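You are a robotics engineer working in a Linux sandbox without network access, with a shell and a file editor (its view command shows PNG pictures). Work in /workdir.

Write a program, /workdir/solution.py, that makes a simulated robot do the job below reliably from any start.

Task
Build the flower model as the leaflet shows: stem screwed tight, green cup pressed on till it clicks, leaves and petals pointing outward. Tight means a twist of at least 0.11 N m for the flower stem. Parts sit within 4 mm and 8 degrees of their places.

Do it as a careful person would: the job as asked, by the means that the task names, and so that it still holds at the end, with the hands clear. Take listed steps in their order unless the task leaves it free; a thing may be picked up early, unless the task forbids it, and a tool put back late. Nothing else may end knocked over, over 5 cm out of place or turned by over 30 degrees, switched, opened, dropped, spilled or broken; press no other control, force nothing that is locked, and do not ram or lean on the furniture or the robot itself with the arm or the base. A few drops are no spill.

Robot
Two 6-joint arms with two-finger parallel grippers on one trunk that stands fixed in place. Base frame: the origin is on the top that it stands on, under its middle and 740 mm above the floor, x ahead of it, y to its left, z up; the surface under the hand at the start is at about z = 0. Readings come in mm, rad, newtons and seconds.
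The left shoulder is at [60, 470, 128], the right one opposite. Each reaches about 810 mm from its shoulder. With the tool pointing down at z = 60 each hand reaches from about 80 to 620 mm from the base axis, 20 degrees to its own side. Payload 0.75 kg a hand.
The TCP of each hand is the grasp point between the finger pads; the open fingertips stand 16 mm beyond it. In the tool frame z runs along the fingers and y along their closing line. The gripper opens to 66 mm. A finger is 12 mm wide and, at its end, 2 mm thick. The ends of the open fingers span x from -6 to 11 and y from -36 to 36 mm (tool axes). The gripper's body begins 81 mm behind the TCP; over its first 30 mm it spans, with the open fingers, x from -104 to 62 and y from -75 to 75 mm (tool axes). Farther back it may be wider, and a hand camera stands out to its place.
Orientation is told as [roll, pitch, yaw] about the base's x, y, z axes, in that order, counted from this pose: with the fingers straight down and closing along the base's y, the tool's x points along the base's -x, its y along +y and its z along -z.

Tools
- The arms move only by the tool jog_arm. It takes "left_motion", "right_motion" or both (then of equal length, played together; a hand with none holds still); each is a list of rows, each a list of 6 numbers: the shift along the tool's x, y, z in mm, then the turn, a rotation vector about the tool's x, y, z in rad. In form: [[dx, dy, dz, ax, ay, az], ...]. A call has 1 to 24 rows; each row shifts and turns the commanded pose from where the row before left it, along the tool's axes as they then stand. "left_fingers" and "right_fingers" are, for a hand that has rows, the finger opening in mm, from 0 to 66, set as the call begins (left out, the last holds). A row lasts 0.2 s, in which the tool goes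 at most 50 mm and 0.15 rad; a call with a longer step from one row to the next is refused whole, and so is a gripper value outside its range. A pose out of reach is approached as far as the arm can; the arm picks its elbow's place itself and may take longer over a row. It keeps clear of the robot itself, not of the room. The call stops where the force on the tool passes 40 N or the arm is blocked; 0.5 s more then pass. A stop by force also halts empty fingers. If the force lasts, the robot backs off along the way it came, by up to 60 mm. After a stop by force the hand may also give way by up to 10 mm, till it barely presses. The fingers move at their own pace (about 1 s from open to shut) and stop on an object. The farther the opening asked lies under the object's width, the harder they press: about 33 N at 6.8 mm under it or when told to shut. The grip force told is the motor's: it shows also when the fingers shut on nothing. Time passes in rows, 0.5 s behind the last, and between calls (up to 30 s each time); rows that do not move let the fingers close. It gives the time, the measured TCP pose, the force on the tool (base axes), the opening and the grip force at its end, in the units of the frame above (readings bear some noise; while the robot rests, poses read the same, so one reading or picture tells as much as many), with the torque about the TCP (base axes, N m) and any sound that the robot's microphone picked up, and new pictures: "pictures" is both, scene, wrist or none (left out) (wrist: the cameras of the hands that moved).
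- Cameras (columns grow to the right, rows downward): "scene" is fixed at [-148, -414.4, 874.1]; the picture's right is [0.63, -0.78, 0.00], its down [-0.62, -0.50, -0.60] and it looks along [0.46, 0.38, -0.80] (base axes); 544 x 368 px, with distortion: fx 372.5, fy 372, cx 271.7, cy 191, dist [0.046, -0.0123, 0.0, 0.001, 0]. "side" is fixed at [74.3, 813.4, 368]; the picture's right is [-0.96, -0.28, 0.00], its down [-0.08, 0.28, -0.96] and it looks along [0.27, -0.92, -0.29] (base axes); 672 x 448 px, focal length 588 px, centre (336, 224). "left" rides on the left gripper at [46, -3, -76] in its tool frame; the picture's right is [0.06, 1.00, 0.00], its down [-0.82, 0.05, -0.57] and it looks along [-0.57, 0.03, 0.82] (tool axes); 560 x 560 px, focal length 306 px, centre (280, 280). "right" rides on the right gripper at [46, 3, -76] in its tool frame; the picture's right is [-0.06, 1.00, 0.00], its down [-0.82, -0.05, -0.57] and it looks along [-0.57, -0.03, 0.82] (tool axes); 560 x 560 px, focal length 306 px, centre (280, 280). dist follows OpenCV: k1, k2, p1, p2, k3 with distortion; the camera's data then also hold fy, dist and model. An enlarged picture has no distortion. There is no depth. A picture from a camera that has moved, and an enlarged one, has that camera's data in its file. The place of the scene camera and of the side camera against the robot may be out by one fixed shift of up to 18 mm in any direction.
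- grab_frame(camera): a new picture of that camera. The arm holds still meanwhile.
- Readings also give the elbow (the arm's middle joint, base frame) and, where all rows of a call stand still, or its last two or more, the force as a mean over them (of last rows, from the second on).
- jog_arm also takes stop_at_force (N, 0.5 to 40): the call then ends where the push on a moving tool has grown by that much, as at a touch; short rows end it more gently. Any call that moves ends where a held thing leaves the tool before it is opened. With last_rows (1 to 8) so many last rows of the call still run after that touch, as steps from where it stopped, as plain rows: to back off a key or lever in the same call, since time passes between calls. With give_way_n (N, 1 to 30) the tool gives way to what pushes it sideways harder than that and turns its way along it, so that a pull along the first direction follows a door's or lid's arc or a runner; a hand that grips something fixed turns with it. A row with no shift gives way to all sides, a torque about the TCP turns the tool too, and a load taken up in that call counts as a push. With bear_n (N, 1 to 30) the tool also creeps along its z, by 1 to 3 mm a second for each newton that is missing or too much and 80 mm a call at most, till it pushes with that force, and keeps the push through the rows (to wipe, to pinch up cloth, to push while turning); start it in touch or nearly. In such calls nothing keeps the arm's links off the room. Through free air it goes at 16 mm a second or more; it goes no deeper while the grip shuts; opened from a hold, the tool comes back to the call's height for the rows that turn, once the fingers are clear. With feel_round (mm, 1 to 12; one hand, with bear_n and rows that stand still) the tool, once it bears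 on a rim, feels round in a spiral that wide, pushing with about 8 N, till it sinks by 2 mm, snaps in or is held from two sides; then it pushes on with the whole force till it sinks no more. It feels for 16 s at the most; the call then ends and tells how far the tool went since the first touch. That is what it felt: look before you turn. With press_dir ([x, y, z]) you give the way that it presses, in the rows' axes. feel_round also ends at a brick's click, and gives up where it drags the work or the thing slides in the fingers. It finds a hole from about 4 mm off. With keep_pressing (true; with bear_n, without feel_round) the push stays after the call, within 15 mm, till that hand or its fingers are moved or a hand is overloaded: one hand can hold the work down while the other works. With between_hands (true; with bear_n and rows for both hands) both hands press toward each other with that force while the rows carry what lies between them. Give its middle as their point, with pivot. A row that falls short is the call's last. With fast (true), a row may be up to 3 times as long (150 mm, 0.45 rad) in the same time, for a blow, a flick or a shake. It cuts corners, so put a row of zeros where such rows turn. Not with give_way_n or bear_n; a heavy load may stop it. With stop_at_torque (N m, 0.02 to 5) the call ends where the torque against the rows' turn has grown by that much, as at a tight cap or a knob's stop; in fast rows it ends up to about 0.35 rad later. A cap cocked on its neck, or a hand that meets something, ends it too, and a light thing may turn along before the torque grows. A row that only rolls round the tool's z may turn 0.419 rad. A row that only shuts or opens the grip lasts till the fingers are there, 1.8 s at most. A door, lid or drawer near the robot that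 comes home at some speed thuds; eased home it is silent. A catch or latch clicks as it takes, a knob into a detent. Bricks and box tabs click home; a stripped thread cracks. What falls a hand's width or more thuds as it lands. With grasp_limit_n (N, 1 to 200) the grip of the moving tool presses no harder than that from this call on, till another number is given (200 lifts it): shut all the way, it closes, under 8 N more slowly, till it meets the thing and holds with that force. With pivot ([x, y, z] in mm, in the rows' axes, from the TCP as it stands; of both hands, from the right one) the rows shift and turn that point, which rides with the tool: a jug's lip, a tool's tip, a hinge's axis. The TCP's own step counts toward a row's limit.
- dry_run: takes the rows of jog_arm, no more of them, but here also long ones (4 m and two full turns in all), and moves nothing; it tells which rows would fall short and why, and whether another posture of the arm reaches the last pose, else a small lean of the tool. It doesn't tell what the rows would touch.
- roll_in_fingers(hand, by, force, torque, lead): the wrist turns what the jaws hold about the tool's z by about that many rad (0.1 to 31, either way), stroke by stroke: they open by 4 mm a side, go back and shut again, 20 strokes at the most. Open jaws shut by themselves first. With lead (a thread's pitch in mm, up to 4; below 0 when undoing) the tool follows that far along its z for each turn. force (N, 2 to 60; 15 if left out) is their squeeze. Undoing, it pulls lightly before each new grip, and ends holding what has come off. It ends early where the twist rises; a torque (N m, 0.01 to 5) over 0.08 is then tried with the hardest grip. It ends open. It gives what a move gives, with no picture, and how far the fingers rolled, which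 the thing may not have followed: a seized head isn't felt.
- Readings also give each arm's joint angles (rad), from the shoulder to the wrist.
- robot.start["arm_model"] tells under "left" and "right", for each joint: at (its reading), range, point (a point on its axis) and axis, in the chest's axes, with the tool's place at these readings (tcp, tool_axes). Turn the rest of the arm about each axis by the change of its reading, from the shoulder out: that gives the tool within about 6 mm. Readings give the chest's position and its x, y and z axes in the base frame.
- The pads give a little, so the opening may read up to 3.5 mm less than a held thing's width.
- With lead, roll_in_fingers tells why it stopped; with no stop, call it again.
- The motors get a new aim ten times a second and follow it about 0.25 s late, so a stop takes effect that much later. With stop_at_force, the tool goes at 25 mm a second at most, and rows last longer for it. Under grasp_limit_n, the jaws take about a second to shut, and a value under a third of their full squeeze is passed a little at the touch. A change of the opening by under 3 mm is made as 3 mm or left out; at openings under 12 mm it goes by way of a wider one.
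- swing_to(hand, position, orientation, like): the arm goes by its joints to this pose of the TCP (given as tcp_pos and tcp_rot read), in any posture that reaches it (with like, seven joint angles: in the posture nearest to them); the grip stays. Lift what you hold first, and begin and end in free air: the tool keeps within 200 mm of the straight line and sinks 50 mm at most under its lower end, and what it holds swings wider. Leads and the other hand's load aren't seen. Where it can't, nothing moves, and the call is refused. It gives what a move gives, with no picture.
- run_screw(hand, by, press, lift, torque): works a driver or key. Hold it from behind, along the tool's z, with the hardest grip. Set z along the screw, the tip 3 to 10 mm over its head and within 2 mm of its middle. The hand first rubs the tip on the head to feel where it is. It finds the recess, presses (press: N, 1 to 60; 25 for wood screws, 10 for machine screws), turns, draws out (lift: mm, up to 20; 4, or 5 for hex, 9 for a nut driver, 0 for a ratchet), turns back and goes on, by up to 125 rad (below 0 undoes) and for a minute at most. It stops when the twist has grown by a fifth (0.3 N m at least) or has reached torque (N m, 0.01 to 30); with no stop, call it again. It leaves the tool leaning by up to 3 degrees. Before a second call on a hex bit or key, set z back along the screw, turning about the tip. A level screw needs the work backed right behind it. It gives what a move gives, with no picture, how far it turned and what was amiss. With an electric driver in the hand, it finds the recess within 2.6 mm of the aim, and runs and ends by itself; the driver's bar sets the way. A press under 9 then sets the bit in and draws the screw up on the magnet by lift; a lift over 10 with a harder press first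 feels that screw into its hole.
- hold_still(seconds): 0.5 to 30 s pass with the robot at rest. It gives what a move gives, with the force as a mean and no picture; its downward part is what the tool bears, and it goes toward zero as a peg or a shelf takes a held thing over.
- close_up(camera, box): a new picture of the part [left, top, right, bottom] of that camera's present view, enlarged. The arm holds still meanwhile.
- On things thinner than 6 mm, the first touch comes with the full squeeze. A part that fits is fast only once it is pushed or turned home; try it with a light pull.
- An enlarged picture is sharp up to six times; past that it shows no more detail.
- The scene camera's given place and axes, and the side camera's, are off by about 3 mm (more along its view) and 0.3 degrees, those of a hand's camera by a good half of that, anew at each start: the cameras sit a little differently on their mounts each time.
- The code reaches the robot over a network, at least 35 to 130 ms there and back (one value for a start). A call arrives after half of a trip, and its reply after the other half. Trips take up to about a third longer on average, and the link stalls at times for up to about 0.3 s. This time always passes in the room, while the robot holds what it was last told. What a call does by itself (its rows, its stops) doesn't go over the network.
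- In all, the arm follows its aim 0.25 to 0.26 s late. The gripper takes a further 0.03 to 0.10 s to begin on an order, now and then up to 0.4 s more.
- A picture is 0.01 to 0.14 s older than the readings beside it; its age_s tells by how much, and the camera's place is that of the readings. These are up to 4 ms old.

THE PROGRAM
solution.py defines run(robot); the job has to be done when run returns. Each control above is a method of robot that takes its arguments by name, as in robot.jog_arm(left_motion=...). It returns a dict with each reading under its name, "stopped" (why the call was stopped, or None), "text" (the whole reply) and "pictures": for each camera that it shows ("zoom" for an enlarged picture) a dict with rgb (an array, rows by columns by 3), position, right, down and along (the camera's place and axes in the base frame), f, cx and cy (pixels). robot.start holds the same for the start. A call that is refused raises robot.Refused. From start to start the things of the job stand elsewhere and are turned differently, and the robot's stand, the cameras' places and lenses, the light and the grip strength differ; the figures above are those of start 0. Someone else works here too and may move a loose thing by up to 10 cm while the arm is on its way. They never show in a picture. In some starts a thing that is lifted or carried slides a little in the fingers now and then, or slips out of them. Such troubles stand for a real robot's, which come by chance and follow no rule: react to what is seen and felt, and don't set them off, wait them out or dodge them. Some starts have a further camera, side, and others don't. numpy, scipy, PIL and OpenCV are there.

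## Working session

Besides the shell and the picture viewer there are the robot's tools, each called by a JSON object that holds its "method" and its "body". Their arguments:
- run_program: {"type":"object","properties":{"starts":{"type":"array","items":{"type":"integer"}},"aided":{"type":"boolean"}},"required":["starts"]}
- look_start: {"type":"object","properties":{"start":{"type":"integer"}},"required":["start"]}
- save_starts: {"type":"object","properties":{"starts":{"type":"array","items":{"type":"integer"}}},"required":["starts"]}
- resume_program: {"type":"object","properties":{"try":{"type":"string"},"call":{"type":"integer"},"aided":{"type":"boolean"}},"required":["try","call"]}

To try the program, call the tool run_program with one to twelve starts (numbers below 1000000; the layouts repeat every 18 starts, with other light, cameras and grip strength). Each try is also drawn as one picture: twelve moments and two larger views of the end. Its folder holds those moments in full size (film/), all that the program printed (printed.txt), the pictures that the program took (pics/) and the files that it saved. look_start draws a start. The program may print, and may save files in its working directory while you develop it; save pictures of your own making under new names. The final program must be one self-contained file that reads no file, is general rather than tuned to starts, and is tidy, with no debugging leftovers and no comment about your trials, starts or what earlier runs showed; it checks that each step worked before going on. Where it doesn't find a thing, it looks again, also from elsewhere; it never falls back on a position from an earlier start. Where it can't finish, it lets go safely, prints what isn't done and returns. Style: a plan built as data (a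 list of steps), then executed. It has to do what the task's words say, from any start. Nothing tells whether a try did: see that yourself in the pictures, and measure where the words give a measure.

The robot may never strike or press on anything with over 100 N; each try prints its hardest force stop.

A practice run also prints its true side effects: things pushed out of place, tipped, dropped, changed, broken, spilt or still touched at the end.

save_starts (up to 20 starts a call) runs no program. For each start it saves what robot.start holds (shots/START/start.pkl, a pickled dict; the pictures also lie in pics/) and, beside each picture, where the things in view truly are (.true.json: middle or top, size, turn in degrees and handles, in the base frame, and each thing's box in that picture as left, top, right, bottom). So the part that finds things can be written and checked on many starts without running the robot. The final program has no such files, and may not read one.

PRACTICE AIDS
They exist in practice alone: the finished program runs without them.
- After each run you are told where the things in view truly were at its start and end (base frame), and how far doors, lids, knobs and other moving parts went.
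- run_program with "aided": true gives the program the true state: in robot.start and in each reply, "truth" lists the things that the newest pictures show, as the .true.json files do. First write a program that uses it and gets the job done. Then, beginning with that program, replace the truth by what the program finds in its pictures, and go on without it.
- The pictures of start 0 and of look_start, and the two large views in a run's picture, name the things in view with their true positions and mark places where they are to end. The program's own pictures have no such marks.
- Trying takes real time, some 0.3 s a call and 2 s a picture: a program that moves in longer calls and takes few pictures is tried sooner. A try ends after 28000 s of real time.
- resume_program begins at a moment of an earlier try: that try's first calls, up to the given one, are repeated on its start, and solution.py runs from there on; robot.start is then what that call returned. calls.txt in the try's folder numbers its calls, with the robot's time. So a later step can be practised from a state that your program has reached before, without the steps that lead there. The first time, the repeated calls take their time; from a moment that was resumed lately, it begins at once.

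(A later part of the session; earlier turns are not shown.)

```bash
cd /workdir && cat src/i_survey.py
```

```text
# ----------------------------------------------------------------------------
# Looking round: where the arms truly are, and where the things are.
# ----------------------------------------------------------------------------
VIEWS = (HOME, (-65, 330, 320, -90, 10), (-55, 340, 320, 0, 5), (-25, 330, 330, 70, 0), (-85, 280, 330, 100, -10))
FURTHER_VIEWS = ((-60, 400, 250, 0, 10), (-20, 380, 250, 0, 5), (-45, 300, 260, 160, -15), (-100, 330, 280, -60, 0),
                 (20, 330, 280, 90, 0), (-75, 420, 260, -90, 0), (-35, 420, 260, 90, 0))
CLOSE_LOOKS = ((0, 15), (90, 0), (-90, 0), (160, -20), (0, -5))
PARTS = (STEM, LEAF, CUP, PETAL, PISTIL, STAMEN)
FLAT = (LEAF, CUP, PETAL)


def gaze(arm, point, distance, way, lean):
    """A pose from which the hand's camera sees the point just over the fingers."""
    outward = unit((point - arm.shoulder) * [1, 1, 0])
    T = tool_pose([0, 0, 0], heading(outward) + way * DEG, lean * DEG)
    eye = T @ arm.mount
    T[:3, 3] = point - eye[:3, :3] @ unit([0, -0.42, 1]) * distance - eye[:3, 3]
    return next((U for back in range(0, 90, 10) for U in [shift(-outward * back) @ T]
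                 if arm.room(arm.solve(U)) > 0.05), None)


def nearest_turn(kind, T, like):
    """The pose that looks the same as T and is turned most like the other."""
    return max((T @ spin for spin in kind.spins), key=lambda U: np.sum(U[:3, :3] * like[:3, :3]))


class Scout:
    def __init__(self, robot):
        self.arms = [Arm(robot, side) for side in ("left", "right")]
        self.table, self.bearings = Table(self.arms), Bearings(self.arms)

    def go(self, arm, T, fingers=None, spare=-4.0):
        """Take the arm to T through free air, with the other arm at home."""
        other = self.arms[arm is self.arms[0]]
        home = view_pose(other, HOME)
        away = norm(other.pose[:3, 3] - home[:3, 3]) > 60
        for each, goal, gap, least in [(other, home, None, -99)] * away + [(arm, T, fingers, spare)]:
            q = each.solve(goal)
            if each.room(q) < -0.05:
                raise Setback("a place is out of reach")
            path = Room(self.table, each).route(np.clip(q, LOWEST, HIGHEST), max(each.gap, gap or 0), least)
            if not each.follow(path, gap, pace=0.38 if self.table.held(each) else 1):
                raise Setback(f"the {each.side} arm was stopped: {each.reply['stopped']}")

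    def try_going(self, arm, T):
        """Go to a pose for looking, if there is ample room. Tells whether the arm is there."""
        try:
            if T is not None:
                self.go(arm, T, spare=12)
            return T is not None
        except Setback:
            return False

    def spot(self, arm, thing, slack=5.0, picture=None):
        """Fit a thing, which may be out by slack mm, in an enlarged picture. Gives the fit, or None."""
        kind, T = thing.kind, thing.pose
        level = kind is BASE or thing.upright
        shape = kind.bare if level and (kind is not PISTIL or thing.seat is not None) else kind.shape
        picture = picture or arm.look(put(T, shape.points), 7 + slack)
        stem = [stem for stem in self.table.seated(STEM) if kind is BASE and stem.fast]
        shape = STALK if stem else shape
        others, tilt = self.table.shapes(thing, *stem), (0.15 * slack + (1.5 if level else 8)) * DEG
        prior = belief(T, (slack + 2, slack + 2, slack), (tilt, tilt, 8 * DEG), np.eye(4), shape.middle)
        best = fit([picture], shape, T, slack, prior, others)
        starts = [shift(rot(Z * angle * DEG) @ X * 1.5 * slack) @ T for angle in range(0, 360, 60)]
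        starts += [T @ turn(Z, angle * DEG) for angle in (8, -8, 18, -18, 30, -30) if kind.period]
        starts += [T @ shift(0, 0, z) for z in (6, 12) if thing.seat is not None and not thing.fast]
        enough = 0.4 if T[2, 2] < -0.5 else 0.65  # a blade on its back is taken from its shady end
        for start in starts:
            if best.score > enough:
                break
            best = max(best, fit([picture], shape, start, slack, prior, others), key=lambda found: found.score)
        return best if best.score > 0.77 * enough and best.seen >= 25 else None

    def sight(self, arm, thing, slack=5.0, picture=None):
        """Look at a thing and note where it is. The base and the cup also show how the arm's readings err."""
        found = self.spot(arm, thing, slack, picture)
        if found and thing in self.bearings.marks:
            if np.linalg.inv(found.information)[5, 5] > DEG ** 2:
                return False
            self.bearings.sight(arm, thing, found)
        elif found:
            thing.pose = found.pose
        return found is not None

    def landmarks(self, arm, picture):
        """Look for the base and the cup while the arm's readings are still rough."""
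        for kind, found in discover(picture, [BASE, CUP], [], lambda pixel: [TRAY_TOP], False):
            if found.score < 0.6 or found.pose[2, 2] < 0.97:
                continue
            thing, seen = self.table.one(kind), Thing(kind, found.pose)
            found = self.spot(arm, seen, 8)
            if not found:
                continue
            if thing is None:
                height = TRAY_TOP + (BASE_THICK if kind is BASE else CUP_FOOT)
                thing = Thing(kind, shift(*found.pose[:2, 3], height) @ turn(Z, heading(found.pose[:3, 0])))
                self.table.things.append(thing)
                self.bearings.mark(thing, (40, 40, 0.3), (0.15, 0.15, 6))
            self.bearings.sight(arm, thing, found._replace(pose=nearest_turn(kind, found.pose, thing.pose)))
            return

    def get_bearings(self):
        """Learn the cameras' and the arms' errors from the base and the cup, seen from several sides."""
        for arm in self.arms:
            arm.follow([arm.solve(view_pose(arm, HOME))], 66)
        for arm in self.arms:
            for k, view in enumerate(VIEWS[1:] + FURTHER_VIEWS):
                if k >= 2 and self.table.one(BASE) and arm.errors.any():
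                    break
                self.go(arm, view_pose(arm, view))
                data = arm.robot.grab_frame(camera=arm.side)["pictures"][arm.side]
                if k == 0:
                    arm.learn_camera(data)
                self.landmarks(arm, arm.picture(data))
            for thing in list(self.bearings.marks):
                for way, lean in CLOSE_LOOKS[:5 if thing.kind is BASE else 3]:
                    if (norm(thing.middle - arm.shoulder) < (700 if thing.kind is BASE else 620)
                            and self.try_going(arm, gaze(arm, thing.pose[:3, 3], 270, way, lean))):
                        self.sight(arm, thing, 12)
        if not self.table.one(BASE):
            raise Setback("the base is nowhere to be seen")

    def scan(self, arm):
        """Take a wide picture: forget the loose things that have gone, and add those that are new."""
        picture, table, known = arm.look(), self.table, []
        for thing in table.all(BASE, *PARTS):
            shape, T = thing.kind.shape, thing.pose
            if thing.host is not arm and picture.inside(picture.pixels(thing.middle), -60):
                found = fit([picture], thing.kind.bare, T, 7, belief(T, 6, 2 * DEG, about=shape.middle),
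                            table.shapes(thing), 60)
                if found.score > 0.45:
                    T = found.pose
                elif (thing in table.loose(*PARTS) and found.score < 0.25 and self.in_sight(picture, thing)
                      and not self.sight(arm, thing, 8)):
                    self.forget(thing)
                    continue
            known.append((shape, T))
        for kind, found in discover(picture, self.missing(), known, lambda pixel: table.floors(picture, pixel)):
            twin = any(norm(put(other.pose - found.pose, kind.patch.middle)) < 13 for other in table.all(kind))
            if kind in self.missing() and not twin:
                self.adopt(arm, Thing(kind, found.pose))
        return picture

    def adopt(self, arm, thing):
        """Add a new thing, if an enlarged picture bears it out. Only that tells which way round a flat part lies,
        and only with its block or boss in view."""
        kind, table, flat = thing.kind, self.table, thing.kind in FLAT
        picture = arm.look(put(thing.pose, kind.shape.points), 12)
        clear = lambda found: found and (not flat or picture.shows(found.pose[:3, 3]))
        fits = list(filter(clear, [handicapped(kind, self.spot(arm, thing, picture=picture))]))
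        if flat and not any(found.score > 0.85 for found in fits):
            others = discover(picture, [kind], table.shapes(), lambda pixel: table.floors(picture, pixel))
            fits += [found for _, found in others
                     if clear(found) and norm(put(found.pose, kind.shape.middle) - thing.middle) < 30]
        best = max(fits, key=lambda found: found.score, default=None)
        if best and best.score > 0.62:
            thing.pose = best.pose
            table.things.append(thing)

    def in_sight(self, picture, thing):
        """Whether the picture would show most of the thing."""
        whole = outline(picture, thing.kind.bare, thing.pose, None, 60)
        screen = joined([picture.triangles(*item) for item in picture.screens + self.table.shapes(thing)])
        shown = outline(picture, thing.kind.bare, thing.pose, screen, 60)
        return bool(shown and picture.inside(picture.pixels(thing.middle), 30) and len(shown.uv) > 0.6 * len(whole.uv)
                    and norm(thing.middle - picture.eye[:3, 3]) < 480)

    def forget(self, thing):
        self.table.things.remove(thing)
        self.bearings.unmark(thing)

    def missing(self):
        return [kind for kind in PARTS if len(self.table.all(kind)) < kind.count]

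    def find_furniture(self, kind, pictures, starts):
        best = None
        for T in starts:
            prior = belief(T, (60, 60, 0.5), np.array([0.1, 0.1, 5]) * DEG)
            found = fit(pictures, kind.shape, T, 30, prior, self.table.shapes(), 120, finest=4)
            if best is None or found.score > best.score:
                best = found
            if best.score > 0.6:
                break
        if best.score > 0.25:
            self.table.things.append(Thing(kind, best.pose))

    def survey(self):
        pictures = []
        for arm in self.arms[::-1]:
            for view in VIEWS[1:] + VIEWS[:1]:
                if self.try_going(arm, view_pose(arm, view)):
                    pictures.append(self.scan(arm))
        self.table.find_edge(pictures)
        tr("EDGE", self.table.edge)
        x, y, _ = self.table.one(BASE).middle
        self.find_furniture(TRAY, pictures, [shift(x + dx, y + dy, TRAY_TOP) for dy in (60, 20, 100, -20, -60)
                                             for dx in (30, 75, -15)])
        x = (self.table.one(TRAY) or self.table.one(BASE)).middle[0]
        self.find_furniture(BOARD, pictures, [shift(x + dx, dy, 0) for dx in (200, 245)
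                                              for dy in (0, 50, -50, 100, -100, 150, -150)])

    def look_again(self):
        for arm in self.arms:
            for view in VIEWS[1:]:
                if self.try_going(arm, view_pose(arm, view)):
                    self.scan(arm)

    def find_again(self, thing):
        """The base, or the cup on it, is not where it was: look round for it."""
        kind, last, base = thing.kind, thing.pose, self.table.one(BASE)
        floor, stand = last[2, 3] + kind.shape.points[:, 2].min(), base.pose
        level = lambda T: shift(*T[:2, 3], 0) @ turn(Z, heading(T[:3, 0]))
        for arm in sorted(self.arms, key=lambda each: self.table.held(each) is not None):
            looks = [(0 * X, 300, 0, 45), *((0 * X, 340, *look) for look in CLOSE_LOOKS[:3]),
                     *((aside * 150, 300, 0, 15) for aside in (X, Y, -X, -Y))]
            for aside, *look in looks:
                if not self.try_going(arm, gaze(arm, last[:3, 3] + aside, *look)):
                    continue
                for _, found in discover(arm.look(), [kind], [], lambda pixel: [floor]):
                    base.pose = level(nearest_turn(kind, found.pose, last)) @ inv(level(last)) @ stand
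                    self.bearings.loosen(thing, (10, 10, 0.3), (0.15, 0.15, 5))
                    if self.sight(arm, thing, 8):
                        return
                    base.pose = stand

    def search(self, kind, near=None):
        """Look for a loose part of this kind: round a place and on the flower first, then everywhere."""
        looks, places = [], [] if near is None else [(near * [1, 1, 0], 330)]
        for place, distance in places + [(cup.middle, 260) for cup in self.table.seated(CUP)]:
            arm = min(self.arms, key=lambda each: norm(each.shoulder - place))
            looks += [(arm, gaze(arm, place, distance, way, lean)) for way, lean in CLOSE_LOOKS[:4]]
        side = near if near is not None else Y * (1 if kind is PETAL else -1)
        looks += [(arm, view_pose(arm, view)) for views in (VIEWS, FURTHER_VIEWS)
                  for arm in sorted(self.arms, key=lambda each: norm(each.shoulder - side)) for view in views]
        for arm, T in looks:
            if kind not in self.missing():
                break
            if self.try_going(arm, T):
                self.scan(arm)
```

```bash
cd /workdir && cat src/k_build.py src/l_plan.py
```

```text
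# ----------------------------------------------------------------------------
# Building.
# ----------------------------------------------------------------------------
FEELING = (1.2, 1.2, 2.4, 3.6)  # the rings on which a hole is felt for
SNUG, TIGHT = 0.11, 0.2  # N m as read, of which about 0.05 is the wrist's friction


class Builder(Handler):
    def look_round(self):
        if not self.table.one(BASE):
            self.get_bearings()
        self.survey()

    def doubt(self, arm, T, host, point):
        """How uncertain a point of the host would be after a look from T."""
        lens = arm.robot.start["pictures"][arm.side]
        held = self.table.held(arm)
        picture = Picture(lens, T @ arm.mount)
        screens = [(finger_shape(arm.gap), T), *self.table.shapes(host, held)]
        screens += [(held.kind.shape, T @ held.local)] if held else []
        line = outline(picture, host.kind.bare, host.pose, joined([picture.triangles(*s) for s in screens]), 80)
        if line is None or len(line.uv) < 25:
            return math.inf
        J = edge_rows(picture, host.pose, line.points, line.normals)[1]
        H = belief(host.pose, (6, 6, 2), np.array([1, 1, 5]) * DEG) + J.T @ J * 0.1
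        A = np.c_[np.eye(3), np.cross(np.eye(3), point).T]
        return math.sqrt(np.trace(A @ np.linalg.solve(H, A.T)))

    def sight_host(self, arm, host):
        self.bearings.loosen(host, (2, 2, 0.3), (2, 2, 2) if host.kind is CUP else (0.15, 0.15, 1.5))
        return self.sight(arm, host)

    def view_host(self, arm, host, point, tool):
        """Look at the host from near this pose, past the fingers and what they hold."""
        room, views = Room(self.table, arm), []
        ahead, aside = unit(np.cross(tool[:3, 1], -Z)), tool[:3, 1]
        offsets = [x * ahead + y * aside + z * Z for x in (0, -45, -90, -140, 50) for z in (0, 30, 70, 120)
                   for y in (0, 55, -55, 100, -100, 150, -150, 200, -200)]
        for offset in sorted(offsets, key=norm):
            q, cost = arm.solve(shift(offset) @ tool), norm(offset) / 120
            if len(views) >= 2 and cost > min(view[0] for view in views):
                break
            if arm.room(q) > 0.03 and room.whole(q, arm.gap) > (14 if offset.any() else 3):
                cost += self.doubt(arm, shift(offset) @ tool, host, point)
                views += [(cost, offset)] if cost < math.inf else []
        for cost, offset in sorted(views, key=lambda view: view[0])[:2]:
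            tr("view", round(cost, 2), offset.round())
            self.go(arm, shift(offset) @ tool)
            if self.sight_host(arm, host):
                return
        self.find_again(host)
        raise Setback(f"the {host.kind.name} is not where it was")

    def seat_pose(self, kind, number):
        return self.table.one(host_of(kind)).pose @ seats(kind)[number]

    def seats_left(self, kind):
        """The numbers of the free seat that is farthest from the parts and of all nearer seats, in that order."""
        shoulder, taken = self.arms[kind is not PETAL].shoulder, [thing.seat for thing in self.table.seated(kind)]
        order = sorted(range(kind.count), key=lambda k: -norm(self.seat_pose(kind, k)[:3, 3] - shoulder))
        return list(dropwhile(lambda k: k in taken, order))

    def seating(self, arm, kind, seat, grip):
        """The tool's pose over the seat, and the part's turn on it."""
        _, option = Room(self.table, arm).stance(seatings(kind, seat, grip), 0.04)
        if option is None:
            raise Setback(f"the {kind.name} sits wrongly in the fingers")
        return shift(option[2]) @ option[1], option[4]

    def fit_parts(self, kind, count):
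        while len(self.table.seated(kind)) < count:
            self.fit_part(kind)

    def fit_part(self, kind):
        """Take a part, unless a hand has one already, and seat it. Only a stamen may go to a nearer seat first."""
        table, numbers = self.table, self.seats_left(kind)[:None if kind is STAMEN else 1]
        seat, taken = self.seat_pose(kind, numbers[0]), [thing.seat for thing in table.seated(kind)]
        for arm in filter(table.held, self.arms):
            thing = table.held(arm)
            for number in numbers if thing.kind is kind and len(thing.tries) < 2 else ():
                if number not in taken and Room(table, arm).stance(
                        seatings(kind, self.seat_pose(kind, number), self.grip_of(arm)), 0.04)[1]:
                    return self.seat_part(arm, number)
            self.lay_down(arm, lay_bys(table, thing, seat))
        self.clear_seat(kind, seat)
        plan, number = self.pass_on(kind, numbers) or (self.make_ready(kind, seat), numbers[0])
        if kind is CUP:  # once it is in the hand, the cup hides the base
            self.view_host(plan.arm, table.one(BASE), Z * CUP_TOP, self.seating(plan.arm, kind, seat, plan.grip)[0])
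        self.take(plan)
        self.seat_part(plan.arm, number, seen=kind is CUP)

    def pass_on(self, kind, numbers):
        """A part that can hardly be taken straight to the first of these seats is stood in one of the others, for
        the other arm to take on. Gives the next move as a plan and a seat's number, or None."""
        def easy(things, number):
            plan = choose_direct(self.table, things, kind, self.seat_pose(kind, number))
            return (plan, number) if plan and plan.cost < EASY else None

        loose, (first, *others) = self.table.loose(kind), numbers
        if not others or easy(loose, first):
            return None
        standing = {thing.seat: thing for thing in self.table.seated(kind) if thing.seat in others}
        moves = chain((easy([thing], first) for thing in standing.values()),
                      (easy([Thing(kind, self.seat_pose(kind, k))], first) and easy(loose, k)
                       for k in others if k not in standing))
        return next(filter(None, moves), None)

    def seat_part(self, arm, number, seen=False):
        """Put the held part into this seat. seen: its host has just been looked at."""
        thing = self.table.held(arm)
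        kind = thing.kind
        host, seat = self.table.one(host_of(kind)), seats(kind)[number]
        over = lambda: self.seating(arm, kind, host.pose @ seat, self.grip_of(arm))
        thing.tries.append(over()[0])
        for radius in FEELING:
            if not seen:
                self.view_host(arm, host, seat[:3, 3], over()[0])
            self.examine_at(arm, over()[0])
            (tool, spin), seen = over(), False
            self.go(arm, tool)
            if self.insert(arm, host, seat @ spin, radius):
                return self.release(arm, host, number, seat @ spin)
        raise Setback(f"the {kind.name} does not find its hole")

    def insert(self, arm, host, seat, radius):
        """Bring the held part's tip to its hole, feel round for it under a light push, and push the part home.
        Tells whether it went in; if not, it is lifted off again."""
        thing = self.table.held(arm)
        kind, depth, tip = thing.kind, thing.kind.depth, Z * thing.kind.shape.points[:, 2].min()
        tool = lambda xy, z: host.pose @ seat @ shift(*xy, z) @ inv(thing.local)
        place = lambda: put(inv(host.pose @ seat) @ thing.pose, tip) - tip
        middle, down = np.zeros(2), {STEM: 5, CUP: 6}.get(kind, 1.5)

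        def push(point, steps, goal):
            """Push toward each (place, force) in turn till the part is down to this height. Tells whether it is."""
            pushes = arm.bear(point, [(tool(xy, place()[2]), force) for xy, force in steps])
            return place()[2] < goal or any(place()[2] < goal for _ in pushes)

        for z in (9, 6, 3):
            self.steer(arm, tool(middle, depth + z), 3)
        tr("over", radius, place().round(1))
        if place()[2] > depth + 0.7 and not arm.move(tool(middle, depth - 2), 2, free=False):
            raise Setback(f"the {kind.name} met something: {arm.reply['stopped']}")
        tr("   lower", place().round(1), arm.reply[arm.side + "_ft_force"], arm.gap)
        ring = [radius * np.array([math.cos(a), math.sin(a)]) for a in np.arange(0, 6.2, 0.9 / radius)]
        steps = [(middle, force) for force in (1, 2, 3, 3, *(6, 9, 12, 14) * (kind is CUP))] + [(xy, 3) for xy in ring]
        entered = push(put(thing.local, tip), steps, depth - (4.5 if kind is CUP else 3.5))
        if entered:
            push(PADS, [(place()[:2], force) for force in (3, 3, 3, 4, 5, 6, 7)], down)
            push(PADS, [(place()[:2], 3)], -math.inf)  # it may sit higher in the fingers than was seen
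        slid = put(inv(thing.local), PADS)[2] - thing.gripped  # it has to be in its hole even if this was seen wrongly
        home = entered and place()[2] < min(down + 4, down + 8 - slid)
        tr("   height", entered, "slid %.1f" % slid, round(place()[2], 1))
        arm.move(arm.pose, free=False)
        if not home:
            self.steer(arm, shift(0, 0, depth + 12 - place()[2]) @ arm.pose, 4)
        return home

    def release(self, arm, host, number, seat):
        """Let go of a part that is in its seat, and see that it stays there."""
        thing, room = self.table.held(arm), Room(self.table, arm)
        opening = next((gap for gap in (thing.width + 18, thing.width + 13) if min(
            room.hand(shift(0, 0, z) @ arm.pose, gap) for z in (8, 20, 35)) > 5), thing.width + 8)
        self.let_go(arm, opening, Z * 35)
        thing.host, thing.local, thing.seat, thing.tries = host, seat, number, []
        self.check_seat(arm, thing)

    def sits(self, thing, T, give):
        """Whether a part that is seen at T is in its seat, or at least on its way in."""
        kind = thing.kind
        miss = gap_between(nearest_turn(kind, thing.host.pose @ seats(kind)[thing.seat], T), T)
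        tr("SEATED", kind.name, (miss * [1, 1, 1, 57, 57, 57]).round(1))
        miss = miss / give
        return (norm(miss[:2]) < (5 if kind is CUP else 3.5) and norm(miss[3:5]) < 7.5 * DEG
                and miss[2] < (10 if kind in (STEM, CUP) and not thing.fast else 3)
                and (not kind.period or abs(miss[5]) < 5 * DEG))

    def check_seat(self, arm, thing, give=1.0):
        """Look at a seated part, if need be from other sides. One that is seen to be out counts as loose again.
        give widens the bounds, for a look from afar."""
        seen, gone = None, False
        places = [arm.pose, arm.pose, shift(0, 0, 30) @ arm.pose,
                  *(gaze(arm, thing.middle, 250, *look) for look in ((0, 35), *CLOSE_LOOKS[:3]))]
        for k, T in enumerate(places):
            if k > 1 and not self.try_going(arm, T) or k and not self.sight_host(arm, thing.host):
                continue
            picture = arm.look(put(thing.pose, thing.kind.shape.points), 10)
            found = self.spot(arm, thing, 3, picture)
            if found and self.sits(thing, found.pose, give):
                thing.pose = thing.pose if thing.kind is STEM else found.pose
                return
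            seen, gone = found or seen, gone or self.in_sight(picture, thing)
        if seen or gone:
            thing.attach(None)
            thing.seat, thing.fast = None, False
            if seen:
                thing.pose = seen.pose
            else:
                self.lose(thing, thing.middle)
            raise Setback(f"the {thing.kind.name} is not in its seat")

    def screw(self):
        """Turn the stem stroke by stroke in a light grip, which slips once it is down; then tighten it twice."""
        self.fit_parts(STEM, 1)
        base, stem = self.table.one(BASE), self.table.one(STEM)
        arm = min(self.arms, key=lambda each: norm(each.shoulder - base.middle))
        at = lambda roll, z=85: tool_pose(base.pose[:3, 3] + z * Z, heading(base.middle - arm.shoulder) - roll)
        beside = lambda: at(0, 105) @ shift(55, 0, 0)
        if arm.room(arm.solve(at(0))) < -0.12:
            raise Setback("the base is too far away")

        def twist_to(roll, readings=1):
            """Turn, pressing down so that the base does not turn along. Gives the twist."""
            q = arm.solve(at(roll, (arm.pose[2, 3] - base.pose[2, 3] - 1).clip(70, 85)))
            if not arm.follow([q] * 3, push=arm.bend(-Z * 7, np.zeros(3))):
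                raise Setback(f"the turn was stopped: {arm.reply['stopped']}")
            tr("   twist", round(roll, 2), arm.reply[arm.side + "_moment"][2], arm.reply[arm.side + "_grasp_force"], arm.reply[arm.side + "_ft_force"][2], round(arm.pose[2, 3] - base.pose[2, 3], 1))
            return arm.twist(readings)

        def tighten(roll):
            """Turn on by small steps in the full grip. Tells whether the twist grew to tight."""
            arm.jog([[0] * 6] * 2, 0, grasp_limit_n=200)
            most = 0.0
            for step in range(1, 17):
                most = max(most, twist_to(roll + 0.022 * step, 3))
                tr("   most", round(most, 3))
                if most >= TIGHT or step >= 3 and most < SNUG:
                    break
            return most >= TIGHT

        self.go(arm, beside(), 34)
        self.view_host(arm, base, 85 * Z, beside())
        self.go(arm, beside())
        self.steer(arm, at(0), 10)
        tight = 0
        try:
            for _ in range(14):
                arm.follow([arm.solve(at(-2.2))])
                arm.settle(at(-2.2), 0.7)
                arm.fingers(0, grasp_limit_n=15)
                rolls = (roll for roll in np.linspace(-2.2, 2.0, 6)[1:] if twist_to(roll) > SNUG)
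                roll = -2.2 if tight else next(rolls, None)
                tight = tight + 1 if roll is not None and tighten(roll) else 0
                if tight == 2:
                    break
                arm.move(arm.pose, free=False)
                arm.fingers(34)
        finally:
            arm.move(arm.pose, free=False)
            arm.fingers(34)
            arm.follow([arm.solve(at(0))])
            self.steer(arm, beside(), 12)
        self.bearings.loosen(base, (1, 1, 0.1), (0.1, 0.1, 10))
        self.view_host(arm, base, 85 * Z, beside())
        found = self.spot(arm, stem, 3)
        tr("SCREWED", tight, found and show(inv(base.pose) @ found.pose))
        if tight < 2 or found and (inv(base.pose) @ found.pose)[2, 3] > 3:
            raise Setback("the stem is not tight")
        stem.fast = True

    def press(self):
        """Press the cup home with the fingertips on its boss, steering them so that it does not cock."""
        self.fit_parts(CUP, 1)
        base, cup = self.table.one(BASE), self.table.one(CUP)

        def stance(arm):
            top, outward = put(cup.pose, Z * BOSS), heading(cup.middle - arm.shoulder)
            return Room(self.table, arm, cup).stance(
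                ((lean / 15) ** 2, tool_pose(top, outward, lean * DEG) @ shift(-EDGE), Z * 30, 13)
                for lean in range(4, 45, 3))

        arm = min(self.arms, key=lambda each: stance(each)[0])
        for _ in range(2):
            if stance(arm)[1] is None:
                raise Setback("the cup is out of reach")
            tool = stance(arm)[1][1]
            self.go(arm, shift(0, 0, 30) @ tool, 13)
            if not self.sight(arm, cup, 4):
                self.check_seat(arm, cup)
        for z in (20, 8, 4):
            self.steer(arm, shift(0, 0, z) @ tool, 4)
        arm.move(shift(0, 0, -2) @ tool, 2, free=False)
        over_stem = shift((put(cup.pose, Z * (2 - CUP_FOOT)) - put(tool, EDGE)) * [1, 1, 0]) @ tool
        clicked = lambda: any(each.clicked for each in self.arms)
        for _ in arm.bear(EDGE, [(over_stem, force) for force in range(3, 46, 3)]):
            if clicked():
                break
        arm.move(arm.pose, free=False)
        self.steer(arm, shift(0, 0, 30) @ tool, 8)
        if not clicked():
            cup.tries.append(tool)
            home = self.sight(arm, cup, 5) and (inv(base.pose) @ cup.pose)[2, 3] < CUP_TOP + 2.5
            if len(cup.tries) < 3 or not home:
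                raise Setback("the cup has not clicked")
        cup.pose, cup.fast = nearest_turn(CUP, base.pose @ seats(CUP)[0], cup.pose), True
        self.sight(arm, cup, 5)
        self.bearings.unmark(base)
        self.bearings.mark(cup, (1.5, 1.5, 1), (1, 1, 1))

    def recover(self, setbacks):
        """Take stock after a setback."""
        stopped = any(arm.reply.get("stopped") for arm in self.arms)
        for arm in self.arms:
            thing = self.table.held(arm)
            if thing and not self.holds(arm):
                arm.fingers(34)
                self.lose(thing, thing.middle)
                stopped = False
        if stopped or setbacks % 3 == 0:
            self.look_again()

    def overlook(self, host):
        """Look at the base or the cup from afar. Gives the arm that has seen it, or None."""
        arm = min(self.arms, key=lambda each: norm(each.shoulder - host.middle))
        looks = [(350, 0, 45), (350, 0, 30)] if host.kind is BASE else [(280, *look) for look in CLOSE_LOOKS]
        return next((arm for look in looks
                     if self.try_going(arm, gaze(arm, host.pose[:3, 3], *look)) and self.sight_host(arm, host)), None)

    def level(self):
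        """The cup has some play on the stem. While it leans, press its high side down."""
        base, cup, foot = self.table.one(BASE), self.table.one(CUP), shift(0, 0, -CUP_FOOT)
        for limit in (1.6, 1.8, 2, 2):
            if not self.overlook(cup):
                self.find_again(cup)
                continue
            up = (inv(cup.pose) @ base.pose)[:3, 2]
            tr("LEAN", round(angle_between(up, Z) / DEG, 1), (up[:2] / DEG).round(1))
            if angle_between(up, Z) < limit * DEG:
                return
            spot = max(RIM_SPOTS, key=lambda point: unit(point[:2]) @ up[:2])
            self.nudge(put(cup.pose, spot), put(cup.pose @ foot @ pose(swing(Z, up)) @ inv(foot), spot))
        raise Setback("the cup is not level")

    def nudge(self, start, goal):
        """Push a point that gives easily down to the goal, with the shut fingers."""
        def stance(arm):
            return Room(self.table, arm).stance(
                ((lean / 35) ** 2, tool_pose(start + 10 * Z, yaw * DEG, lean * DEG) @ shift(-EDGE), Z * 30, 0)
                for lean in range(4, 50, 8) for yaw in range(0, 360, 20))

        arm = min(self.arms, key=lambda each: stance(each)[0])
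        if stance(arm)[1] is None:
            raise Setback("there is no room for the fingers")
        tool = shift(0, 0, -10) @ stance(arm)[1][1]
        self.go(arm, shift(0, 0, 40) @ tool, 0)
        for way, step in ((20 * Z, 8), (8 * Z, 4), (4 * Z, 3), (goal - start + 0.5 * Z, 1.5), (40 * Z, 8)):
            self.steer(arm, shift(way) @ tool, step)
            tr("NUDGE", arm.side, (start - goal).round(1), (put(arm.pose, EDGE) - goal).round(1))

    def inspect(self):
        """Look at every part once more. What has come out is put back."""
        for kinds in ((LEAF,), (PETAL, PISTIL, STAMEN)):
            for kind in kinds:
                self.fit_parts(kind, kind.count)
            arm = self.overlook(self.table.one(host_of(kinds[0])))
            for thing in self.table.seated(*kinds) if arm else ():
                self.check_seat(arm, thing, 2)

    def withdraw(self):
        """Lay down what the hands hold, and take them clear."""
        for arm in self.arms:
            thing = self.table.held(arm)
            if thing and self.holds(arm):
                places = [(0, T) for T, _ in zip(free_places(self.table, thing.kind), range(200))]
                self.lay_down(arm, places + on_end(thing, places))
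            self.go(arm, view_pose(arm, HOME), 66)


# ----------------------------------------------------------------------------
# The plan, in the leaflet's order.
# ----------------------------------------------------------------------------
Step = namedtuple("Step", "name action arguments", defaults=[()])
PLAN = [
    Step("find the base and the parts", Builder.look_round),
    Step("stand the stem on the base", Builder.fit_parts, (STEM, 1)),
    Step("screw the stem tight", Builder.screw),
    *(Step(f"put in leaf {k}", Builder.fit_parts, (LEAF, k)) for k in (1, 2)),
    Step("set the cup on the stem", Builder.fit_parts, (CUP, 1)),
    Step("press the cup till it clicks", Builder.press),
    *(Step(f"put in petal {k}", Builder.fit_parts, (PETAL, k)) for k in range(1, 6)),
    Step("put in the pistil", Builder.fit_parts, (PISTIL, 1)),
    *(Step(f"put in stamen {k}", Builder.fit_parts, (STAMEN, k)) for k in range(1, 6)),
    Step("set the cup level", Builder.level),
    Step("check the flower", Builder.inspect),
]
ATTEMPTS = 8


def carry_out(builder, step):
    """Tells whether the step could be done."""
    for setbacks in range(ATTEMPTS):
        try:
            if setbacks:
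                builder.recover(setbacks)
            step.action(builder, *step.arguments)
            dump(builder, step.name)
            return True
        except (Setback, builder.arms[0].robot.Refused) as trouble:
            print(f"{step.name}: {trouble}")
            tr("SETBACK", trouble)
            dump(builder, "setback")
    return False


def run(robot):
    builder = Builder(robot)
    undone = list(PLAN)
    while undone and carry_out(builder, undone[0]):
        undone.pop(0)
    if not carry_out(builder, Step("take the hands clear", Builder.withdraw)):
        undone.append(Step("take the hands clear", None))
    print("Not done: " + "; ".join(step.name for step in undone) if undone else "The flower is built.")
```

```bash
cd /workdir && grep -n "" runs/100_start28/trace.txt | tail -70 | cut -c1-220; cat runs/100_start28/printed.txt | tail -20
```

```text
146:264    bear 2 [-0.1  0.3  0. ] [-0.3 -0.8 -2.1] [0.4, 0.8, -1.7] None
147:265    bear 3 [0.1 0.6 0. ] [-0.4 -0.6 -7. ] [-0.2, -2.0, 2.1] None
148:266    bear 3 [0. 0. 0.] [ 0.1 -0.8 -3.4] [5.4, 12.1, -0.7] None
149:267    bear 3 [-0.1  0.3  0. ] [ 0.2 -0.5 -4.2] [3.6, 10.3, 0.1] None
150:268    bear 3 [-0.2  0.5  0. ] [ 0.3 -0.2 -5.7] [4.8, 11.1, 1.7] None
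151:269    bear 3 [0. 0. 0.] [ 0.   0.3 -0. ] [4.2, 11.8, 2.0] None
152:269    height True slid 0.3 0.2
153:273  fit spot leaf 0.99 237 [318.1  15.4  30.8] tilt 3.2 d [ 0.7  0.4 -1.2] [-0.3  2.8  0. ]
154:273 SEATED leaf [ 0.7  0.4 -1.2 -0.3  2.8  0. ]
155:273 STATE put in leaf 2
156:273 view 3.42 [-27. -42.   0.]
157:275  fit spot stalk 0.77 223 [359.3  15.9  31.6] tilt 0.4 d [-0.8  0.2 -0.6] [-0.  -0.  -0.1]
158:278  fit spot cup 0.93 268 [ 404.  -195.3   44.8] tilt 0.6 d [ 0.3 -3.2  1.2] [-0.3 -0.3 -0.3]
159:281  fit spot cup 0.94 256 [ 403.2 -195.1   44.7] tilt 0.5 d [-0.8  0.2 -0.1] [0.2 0.1 0.1]
160:286 TAKE cup right cost 0.4 lean 20 off [ 4.3  0.6 19.4] gap 26.1
161:288  fit in_fingers cup 0.95 224 [ 403.6 -196.3   47.9] tilt 0.5 d [-0.1  0.1  0.1] [ 0.6  0.8 -0.7]
162:288 EXAMINED 0 0.95 224 [-0.1  0.1  0.1  0.6  0.8 -0.7] True
163:294 DROPPED cup [368. -10. 196.]
164:294 SETBACK the right arm was stopped: the held thing left the tool
165:294 STATE setback
166:298  fit spot cup 0.99 252 [154.2  43.6  35.2] tilt 0.6 d [0.7 0.1 0.1] [-0.2 -0.3 -0. ]
167:301  fit spot cup 0.83 281 [153.2  43.1  34.5] tilt 0.5 d [-0.1  0.1 -0. ] [-0.1 -0.   0.1]
168:301 view 3.98 [0. 0. 0.]
169:304  fit spot stalk 0.83 231 [359.6  16.5  32.4] tilt 0.5 d [-0.4  0.   0.4] [0.1 0.2 0.1]
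170:307  fit spot cup 0.87 264 [153.1  41.4  36.2] tilt 0.6 d [1.7 0.1 1.6] [ 0.2 -0.1  0.2]
171:310  fit spot cup 1.00 251 [152.8  42.4  35.9] tilt 0.7 d [-1.  -0.5 -0.3] [ 0.1 -0.   0. ]
172:314 TAKE cup left cost 0.3 lean 20 off [ 4.2 -0.4 19.6] gap 26.6
173:316  fit in_fingers cup 0.98 216 [155.   43.   40.5] tilt 0.6 d [0.6 0.3 0.5] [-0.2 -0.2  0.1]
174:316 EXAMINED 0 0.98 216 [ 0.6  0.3  0.5 -0.2 -0.2  0.1] True
175:319  fit in_fingers cup 0.97 216 [359.5  17.7 196. ] tilt 0.3 d [0. 0. 0.] [-0. -0.  0.]
176:319 EXAMINED 0 0.97 216 [ 0.  0.  0. -0. -0.  0.] True
177:323 over 1.2 [-0.1  1.2 15.8]
178:324    lower [ 0.3 -0.  10.7] [0.5, -1.1, 3.1] 26.6
179:325    bear 1 [0. 0. 0.] [-0.3 -0.3 -1.3] [1.9, -2.7, -3.2] None
180:326    bear 2 [0.1 0.1 0. ] [-0.4 -0.1 -1.5] [4.0, -5.6, -0.1] None
181:327    bear 3 [0.3 0.1 0. ] [-1.   0.4 -2. ] [0.9, -2.8, 7.0] None
182:328    bear 3 [ 0.6 -0.   0. ] [-0.1 -0.2 -2.7] [-7.5, 10.0, -2.3] None
183:329    bear 6 [0.7 0.  0. ] [-1.5  0.6 -3. ] [7.0, -10.5, 7.2] None
184:330    bear 9 [ 1.3 -0.2  0. ] [-1.7  1.4 -3.5] [4.1, -8.3, 7.3] None
185:331    bear 3 [0. 0. 0.] [-0.8  0.6 -0.1] [6.4, -10.9, 4.5] None
186:332    bear 3 [ 0.3 -0.2  0. ] [-0.6  0.6 -0.1] [4.7, -9.4, 4.4] None
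187:333    bear 3 [ 0.5 -0.5  0. ] [-0.8  0.4 -0.3] [-2.7, 4.6, 5.2] None
188:334    bear 4 [ 0.9 -0.6  0. ] [-0.5  0.3 -0.4] [-1.2, 2.2, 7.1] None
189:335    bear 5 [ 1.1 -0.8  0. ] [ 0.8 -0.4 -0.7] [-5.9, 10.1, 0.4] None
190:336    bear 6 [ 0.7 -0.6  0. ] [-0.   0.4 -0.7] [6.7, -11.8, 6.4] None
191:337    bear 7 [ 0.8 -0.8  0. ] [ 0.1  0.1 -2.1] [-5.6, 9.5, 1.9] None
192:338    bear 3 [0. 0. 0.] [-0.3  0.   0.1] [6.2, -9.1, 4.0] None
193:338    height True slid -0.5 5.2
194:342  fit spot cup 0.41 269 [357.2  17.2 178.7] tilt 1.8 d [-1.  -0.8  4.7] [ 0.3 -1.6  2.2]
195:342  fit spot cup 0.98 266 [357.3  17.1 179.4] tilt 3.8 d [-1.  -0.6  5.5] [ 1.4 -3.2 -0.6]
196:342 SEATED cup [-0.9 -0.7  5.5  1.6 -3.   7.3]
197:343  fit spot stalk 0.00 0 [359.3  16.3  32.1] tilt 0.4 d [0. 0. 0.] [0. 0. 0.]
198:345  fit spot stalk 0.00 0 [359.3  16.3  32.1] tilt 0.4 d [0. 0. 0.] [0. 0. 0.]
199:347  fit spot stalk 0.88 114 [360.8  15.6  33.4] tilt 0.2 d [0.1 1.6 1.2] [-0.2 -0.2 -0.1]
200:348  fit spot cup 0.17 317 [358.9  17.3 177.4] tilt 1.0 d [-1.2 -0.6  3.1] [0.7 0.  3.5]
201:348  fit spot cup 0.17 318 [355.6  17.3 176.7] tilt 1.9 d [-0.8  0.5  2.4] [1.3 1.3 4.1]
202:348  fit spot cup 0.29 317 [358.4  13.8 176.4] tilt 1.7 d [-1.1  1.2  2. ] [ 0.7 -1.3  4.7]
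203:348  fit spot cup 0.61 318 [358.2  16.8 180.3] tilt 3.7 d [-1.  -1.3  6. ] [ 1.7 -2.9 -0.4]
204:348  fit spot cup 0.89 316 [357.9  17.1 181. ] tilt 3.7 d [-1.2 -1.6  0.7] [ 1.8 -3.   7.5]
205:348 SEATED cup [-1.2 -1.6  6.7  1.8 -2.9  7.4]
206:350  fit spot stalk 0.37 69 [361.   18.6  32.3] tilt 1.8 d [-2.4 -0.5 -0.3] [ 1.4  0.5 -1.4]
207:350  fit spot stalk 0.45 62 [363.1  14.9  35.7] tilt 0.8 d [ 3.  -4.2  3.2] [-0.1 -0.8  0. ]
208:350  fit spot stalk 0.72 61 [361.   14.5  45.6] tilt 4.6 d [-6.   2.3 13. ] [-3.1  3.6  2.9]
209:350 SETBACK the cup is not in its seat
210:350 STATE setback
211:350 SETBACK the cup sits wrongly in the fingers
212:350 STATE setback
213:367 SETBACK the cup sits wrongly in the fingers
214:367 STATE setback
215:370 STATE take the hands clear
set the cup on the stem: the right arm was stopped: the held thing left the tool
set the cup on the stem: the cup is not in its seat
set the cup on the stem: the cup sits wrongly in the fingers
set the cup on the stem: the cup sits wrongly in the fingers
Not done: set the cup on the stem; press the cup till it clicks
```

```bash
cd /workdir && cat src/e_arm.py | sed -n 170,270p; cat src/f_find.py
```

```text
    def bear(self, point, pushes):
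        """Push down with a point of the tool by each (pose, force) in turn, and yield after each.
        The point is steered over its place in that pose."""
        aside, drift, level = np.zeros(3), np.zeros(3), math.inf
        for T, force in pushes:
            aside -= 0.4 * drift * [1, 1, 0]
            level = min(level, put(self.pose, point)[2] - 1)
            lower = shift(0, 0, level - put(T, point)[2]) @ T
            if not self.move(lower, 2, free=False, push=self.bend(aside - Z * force, point)):
                return
            drift = put(self.pose, point) - put(T, point)
            tr("   bear", force, aside.round(1), drift.round(1), self.reply[self.side + "_ft_force"], self.reply.get("heard"))
            yield force

    def twist(self, readings=1):
        """The mean of some readings of the torque about the upright, the last move's first."""
        replies = [self.reply] + [self.jog([[0] * 6]) for _ in range(readings - 1)]
        return np.mean([reply[self.side + "_moment"][2] for reply in replies])

    def fingers(self, gap, **options):
        return self.jog([[0] * 6], gap, **options)

    def picture(self, data):
        screens = [(finger_shape(self.gap), self.pose)]
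        return Picture(data, self.eye, self.gains, screens)

    def look(self, points=None, margin=12.0):
        """A picture by the hand's camera; enlarged round these points, if any are given."""
        if points is None:
            return self.picture(self.robot.grab_frame(camera=self.side)["pictures"][self.side])
        lens = self.robot.start["pictures"][self.side]
        size = lens["rgb"].shape[0]
        local = put(inv(self.eye), np.reshape(points, (-1, 3)))
        depth = np.maximum(local[:, 2:], 20)
        uv = np.clip([lens["cx"], lens["cy"]] + lens["f"] * local[:, :2] / depth, 0, size)
        side = int(np.clip(np.ptp(uv, axis=0).max() + 2 * margin * lens["f"] / np.median(depth), size / 6, size))
        left, top = np.clip((uv.min(0) + uv.max(0) - side) / 2, 0, size - side).astype(int).tolist()
        reply = self.robot.close_up(camera=self.side, box=[left, top, left + side, top + side])
        return self.picture(reply["pictures"]["zoom"])

    def learn_camera(self, data):
        """The grey fingers show the camera's colour cast, and where it sits against them."""
        picture, T = self.picture(data), self.pose
        pixels = picture.rgb[~grown(~picture.cover(picture.screens), 12)]
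        low, high = np.percentile(pixels.mean(1), [25, 70])
        grey = pixels[(pixels.mean(1) >= low) & (pixels.mean(1) <= high)].mean(0)
        self.gains = self.gains * np.clip(grey.mean() / grey * [0.985, 0.99, 1.025], 0.8, 1.25)
        picture = Picture(data, self.eye, self.gains)
        found = fit([picture], finger_shape(self.gap), T, 5, belief(T, 1.8, 0.15 * DEG, about=self.mount[:3, 3]))
        if found.score > 0.3:
            self.mount = inv(found.pose) @ self.eye


def eye_of(data):
    U, _, V = np.linalg.svd(np.array([data["right"], data["down"], data["along"]]).T)
    return pose(U @ V, data["position"])


class Bearings:
    """A Kalman filter over both arms' reading errors and the poses of the base and the cup."""

    def __init__(self, arms):
        self.arms, self.marks = arms, []
        self.spread = np.diag(np.r_[np.tile([1.2] * 6 + [0.5] * 3, 2) * DEG, np.ones(12)] ** 2)

    def block(self, kind):
        return slice(18, 24) if kind is BASE else slice(24, 30)

    def loosen(self, thing, shifts, turns):
        """The thing may have moved by about this much (mm, degrees). The cup rocks about its foot."""
        k, foot = self.block(thing.kind), -Z * (CUP_FOOT - 6) * (thing.kind is CUP)
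        self.spread[k, k] += np.linalg.inv(belief(np.eye(4), shifts, np.array(turns) * DEG, about=foot))

    def mark(self, thing, shifts, turns):
        k = self.block(thing.kind)
        self.marks.append(thing)
        self.spread[k], self.spread[:, k] = 0, 0
        self.loosen(thing, shifts, turns)

    def unmark(self, thing):
        self.marks = [mark for mark in self.marks if mark is not thing]

    def sight(self, arm, thing, found):
        seen = inv(arm.eye) @ found.pose
        H, first = np.zeros((6, 30)), 9 * self.arms.index(arm)
        H[:, self.block(thing.kind)] = np.eye(6)
        for k, nudge in enumerate(np.eye(9) * 1e-4):
            H[:, first + k] = -gap_between(found.pose, arm.tool(arm.q, arm.errors + nudge) @ arm.mount @ seen) / 1e-4
        noise = (np.linalg.inv(found.information)
                 + np.linalg.inv(belief(found.pose, 0.35, 0.12 * DEG, about=(inv(seen))[:3, 3])))
        miss = gap_between(thing.pose, found.pose)
        weight = np.linalg.inv(H @ self.spread @ H.T + noise)
        gain = self.spread @ H.T @ weight
        change = gain @ miss
        self.spread = self.spread - gain @ H @ self.spread
        self.spread = (self.spread + self.spread.T) / 2
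        for k, each in enumerate(self.arms):
            each.errors = each.errors + change[9 * k:9 * k + 9]
        for mark in self.marks:
            mark.pose = mark.pose @ step_of(change[self.block(mark.kind)])
        return miss @ weight @ miss


# ----------------------------------------------------------------------------
# Finding things: blobs of a paint are matched with silhouettes, and the best matches are fitted.
# ----------------------------------------------------------------------------
def resting_poses(kind, floor):
    """Poses over the origin, each with a flag that tells whether the thing stands upright in it."""
    for roll, pitch, height in kind.rests:
        upright = roll == 0 and pitch < 10
        period = kind.period if upright else 360
        for yaw in np.arange(0, period or 1, 15 if period != 72 else 9):
            T = turn(Z, yaw * DEG) @ turn(Y, pitch * DEG) @ turn(X, roll * DEG)
            yield shift(0, 0, floor + height - put(T, kind.shape.points)[:, 2].min()) @ T, upright


def matches(picture, evidence, centre, area, kind, floor):
    """Poses in which the kind's patch would explain the blob at centre, with a score for each."""
    depth = put(inv(picture.eye), picture.on_level(centre, floor + 25))[2]
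    zoom = min(30 / kind.patch.radius, 1.5) * depth / picture.f
    side, border = 80, 25
    corner = centre - (side / 2 + border) / zoom
    crop = cv2.warpAffine(np.float32(evidence), np.c_[np.eye(2) * zoom, (0.5 - corner) * zoom - 0.5],
                          (side + 2 * border,) * 2, borderValue=0.5)
    found = []
    for T, upright in resting_poses(kind, floor):
        middle = put(T, kind.patch.middle)
        start = picture.on_level(centre, middle[2])
        inside = filled((picture.triangles(kind.patch, shift(start - middle) @ T)[0] - centre) * zoom + side / 2,
                        (side, side))
        if not 0.3 < area * zoom ** 2 / (inside.sum() + 1) < 15:
            continue
        ring = grown(inside, 4) & ~grown(inside, 1)
        template = (inside / max(inside.sum(), 1) - 0.6 * ring / max(ring.sum(), 1)).astype(np.float32)
        _, score, _, place = cv2.minMaxLoc(cv2.matchTemplate(crop, template, cv2.TM_CCORR))
        spot = picture.on_level(centre + (np.array(place) - border) / zoom, middle[2])
        found.append((score + 0.03 * upright, kind, shift(spot - middle) @ T, upright))
    return found


def handicapped(kind, found):
    """A cup that is upside down shows little but its outline, which also fits one that is not."""
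    return found._replace(score=found.score - 0.15) if found and kind is CUP and found.pose[2, 2] < 0 else found


def identify(picture, candidates, others, sure):
    """The best fit among these matches, as a kind and a fit."""
    best, tried = None, []
    candidates = sorted(candidates, key=lambda match: -match[0])
    for score, kind, T, upright in candidates:
        if score < max(0.42, candidates[0][0] - 0.22) or len(tried) == 14 or best and best[1].score > 0.85:
            break
        if any(kind is other and norm(gap_between(T, U)[3:]) < 20 * DEG for other, U in tried):
            continue
        tried.append((kind, T))
        tilt = math.hypot(0.03 if upright else 0.25, 0 if sure else 0.05)
        prior = belief(T, (12, 12, 5 if sure else 15), (tilt, tilt, 0.3), np.eye(4), kind.patch.middle)
        found = fit([picture], kind.bare if upright and kind is not PISTIL else kind.shape, T, 7, prior, others, 100)
        found = handicapped(kind, found)
        if found.seen >= 25 and (best is None or found.score > best[1].score):
            best = kind, found
    return best if best and best[1].score > 0.5 else None


def discover(picture, kinds, known, floors, sure=True):
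    """Things of these kinds in the picture, apart from the known (shape, pose) pairs.
    floors gives the heights at which a thing at a pixel may lie. sure: the camera's place is well known."""
    known, found = list(known), []
    for paint in dict.fromkeys(kind.paint for kind in kinds):
        painted, given_up = picture.mask(paint), np.zeros(picture.rgb.shape[:2], bool)
        painted = ~grown(~grown(painted, picture.f / 300), picture.f / 300)
        kin, fresh = [PAINT[name] for name in (GREENS if paint in GREENS else [paint])], True
        while fresh:
            fresh = False
            alike = [item for item in known if np.isin(item[0].paint, kin).any()]  # against the others, a part shows
            hidden = grown(picture.cover(picture.screens + alike), picture.f / 100)
            evidence = np.where(hidden | grown(picture.cover(known), picture.f / 100) & ~painted, 0.5, painted)
            blobs = (painted & ~hidden & ~given_up).astype(np.uint8)
            _, labels, stats, centres = cv2.connectedComponentsWithStats(blobs)
            for k in 1 + np.argsort(-stats[1:, cv2.CC_STAT_AREA]):
                area, centre = stats[k, cv2.CC_STAT_AREA], centres[k] + 0.5
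                place = picture.on_level(centre, 30)
                far = put(inv(picture.eye), place)[2]
                if not (-120 < place[0] < 680 and abs(place[1]) < 680 and norm(place - picture.eye[:3, 3]) < 640
                        and area * (far / picture.f) ** 2 > 60):
                    continue
                attempts = (identify(picture, [match for kind in kinds if kind.paint == paint
                                               for match in matches(picture, evidence, centre, area, kind, floor)],
                                     known, sure) for floor in floors(centre))
                best = max(filter(None, attempts), key=lambda attempt: attempt[1].score, default=None)
                if best:
                    found.append(best)
                    known.append((best[0].shape, best[1].pose))
                    fresh = len(found) < 20
                    break
                given_up |= labels == k
    return found
```

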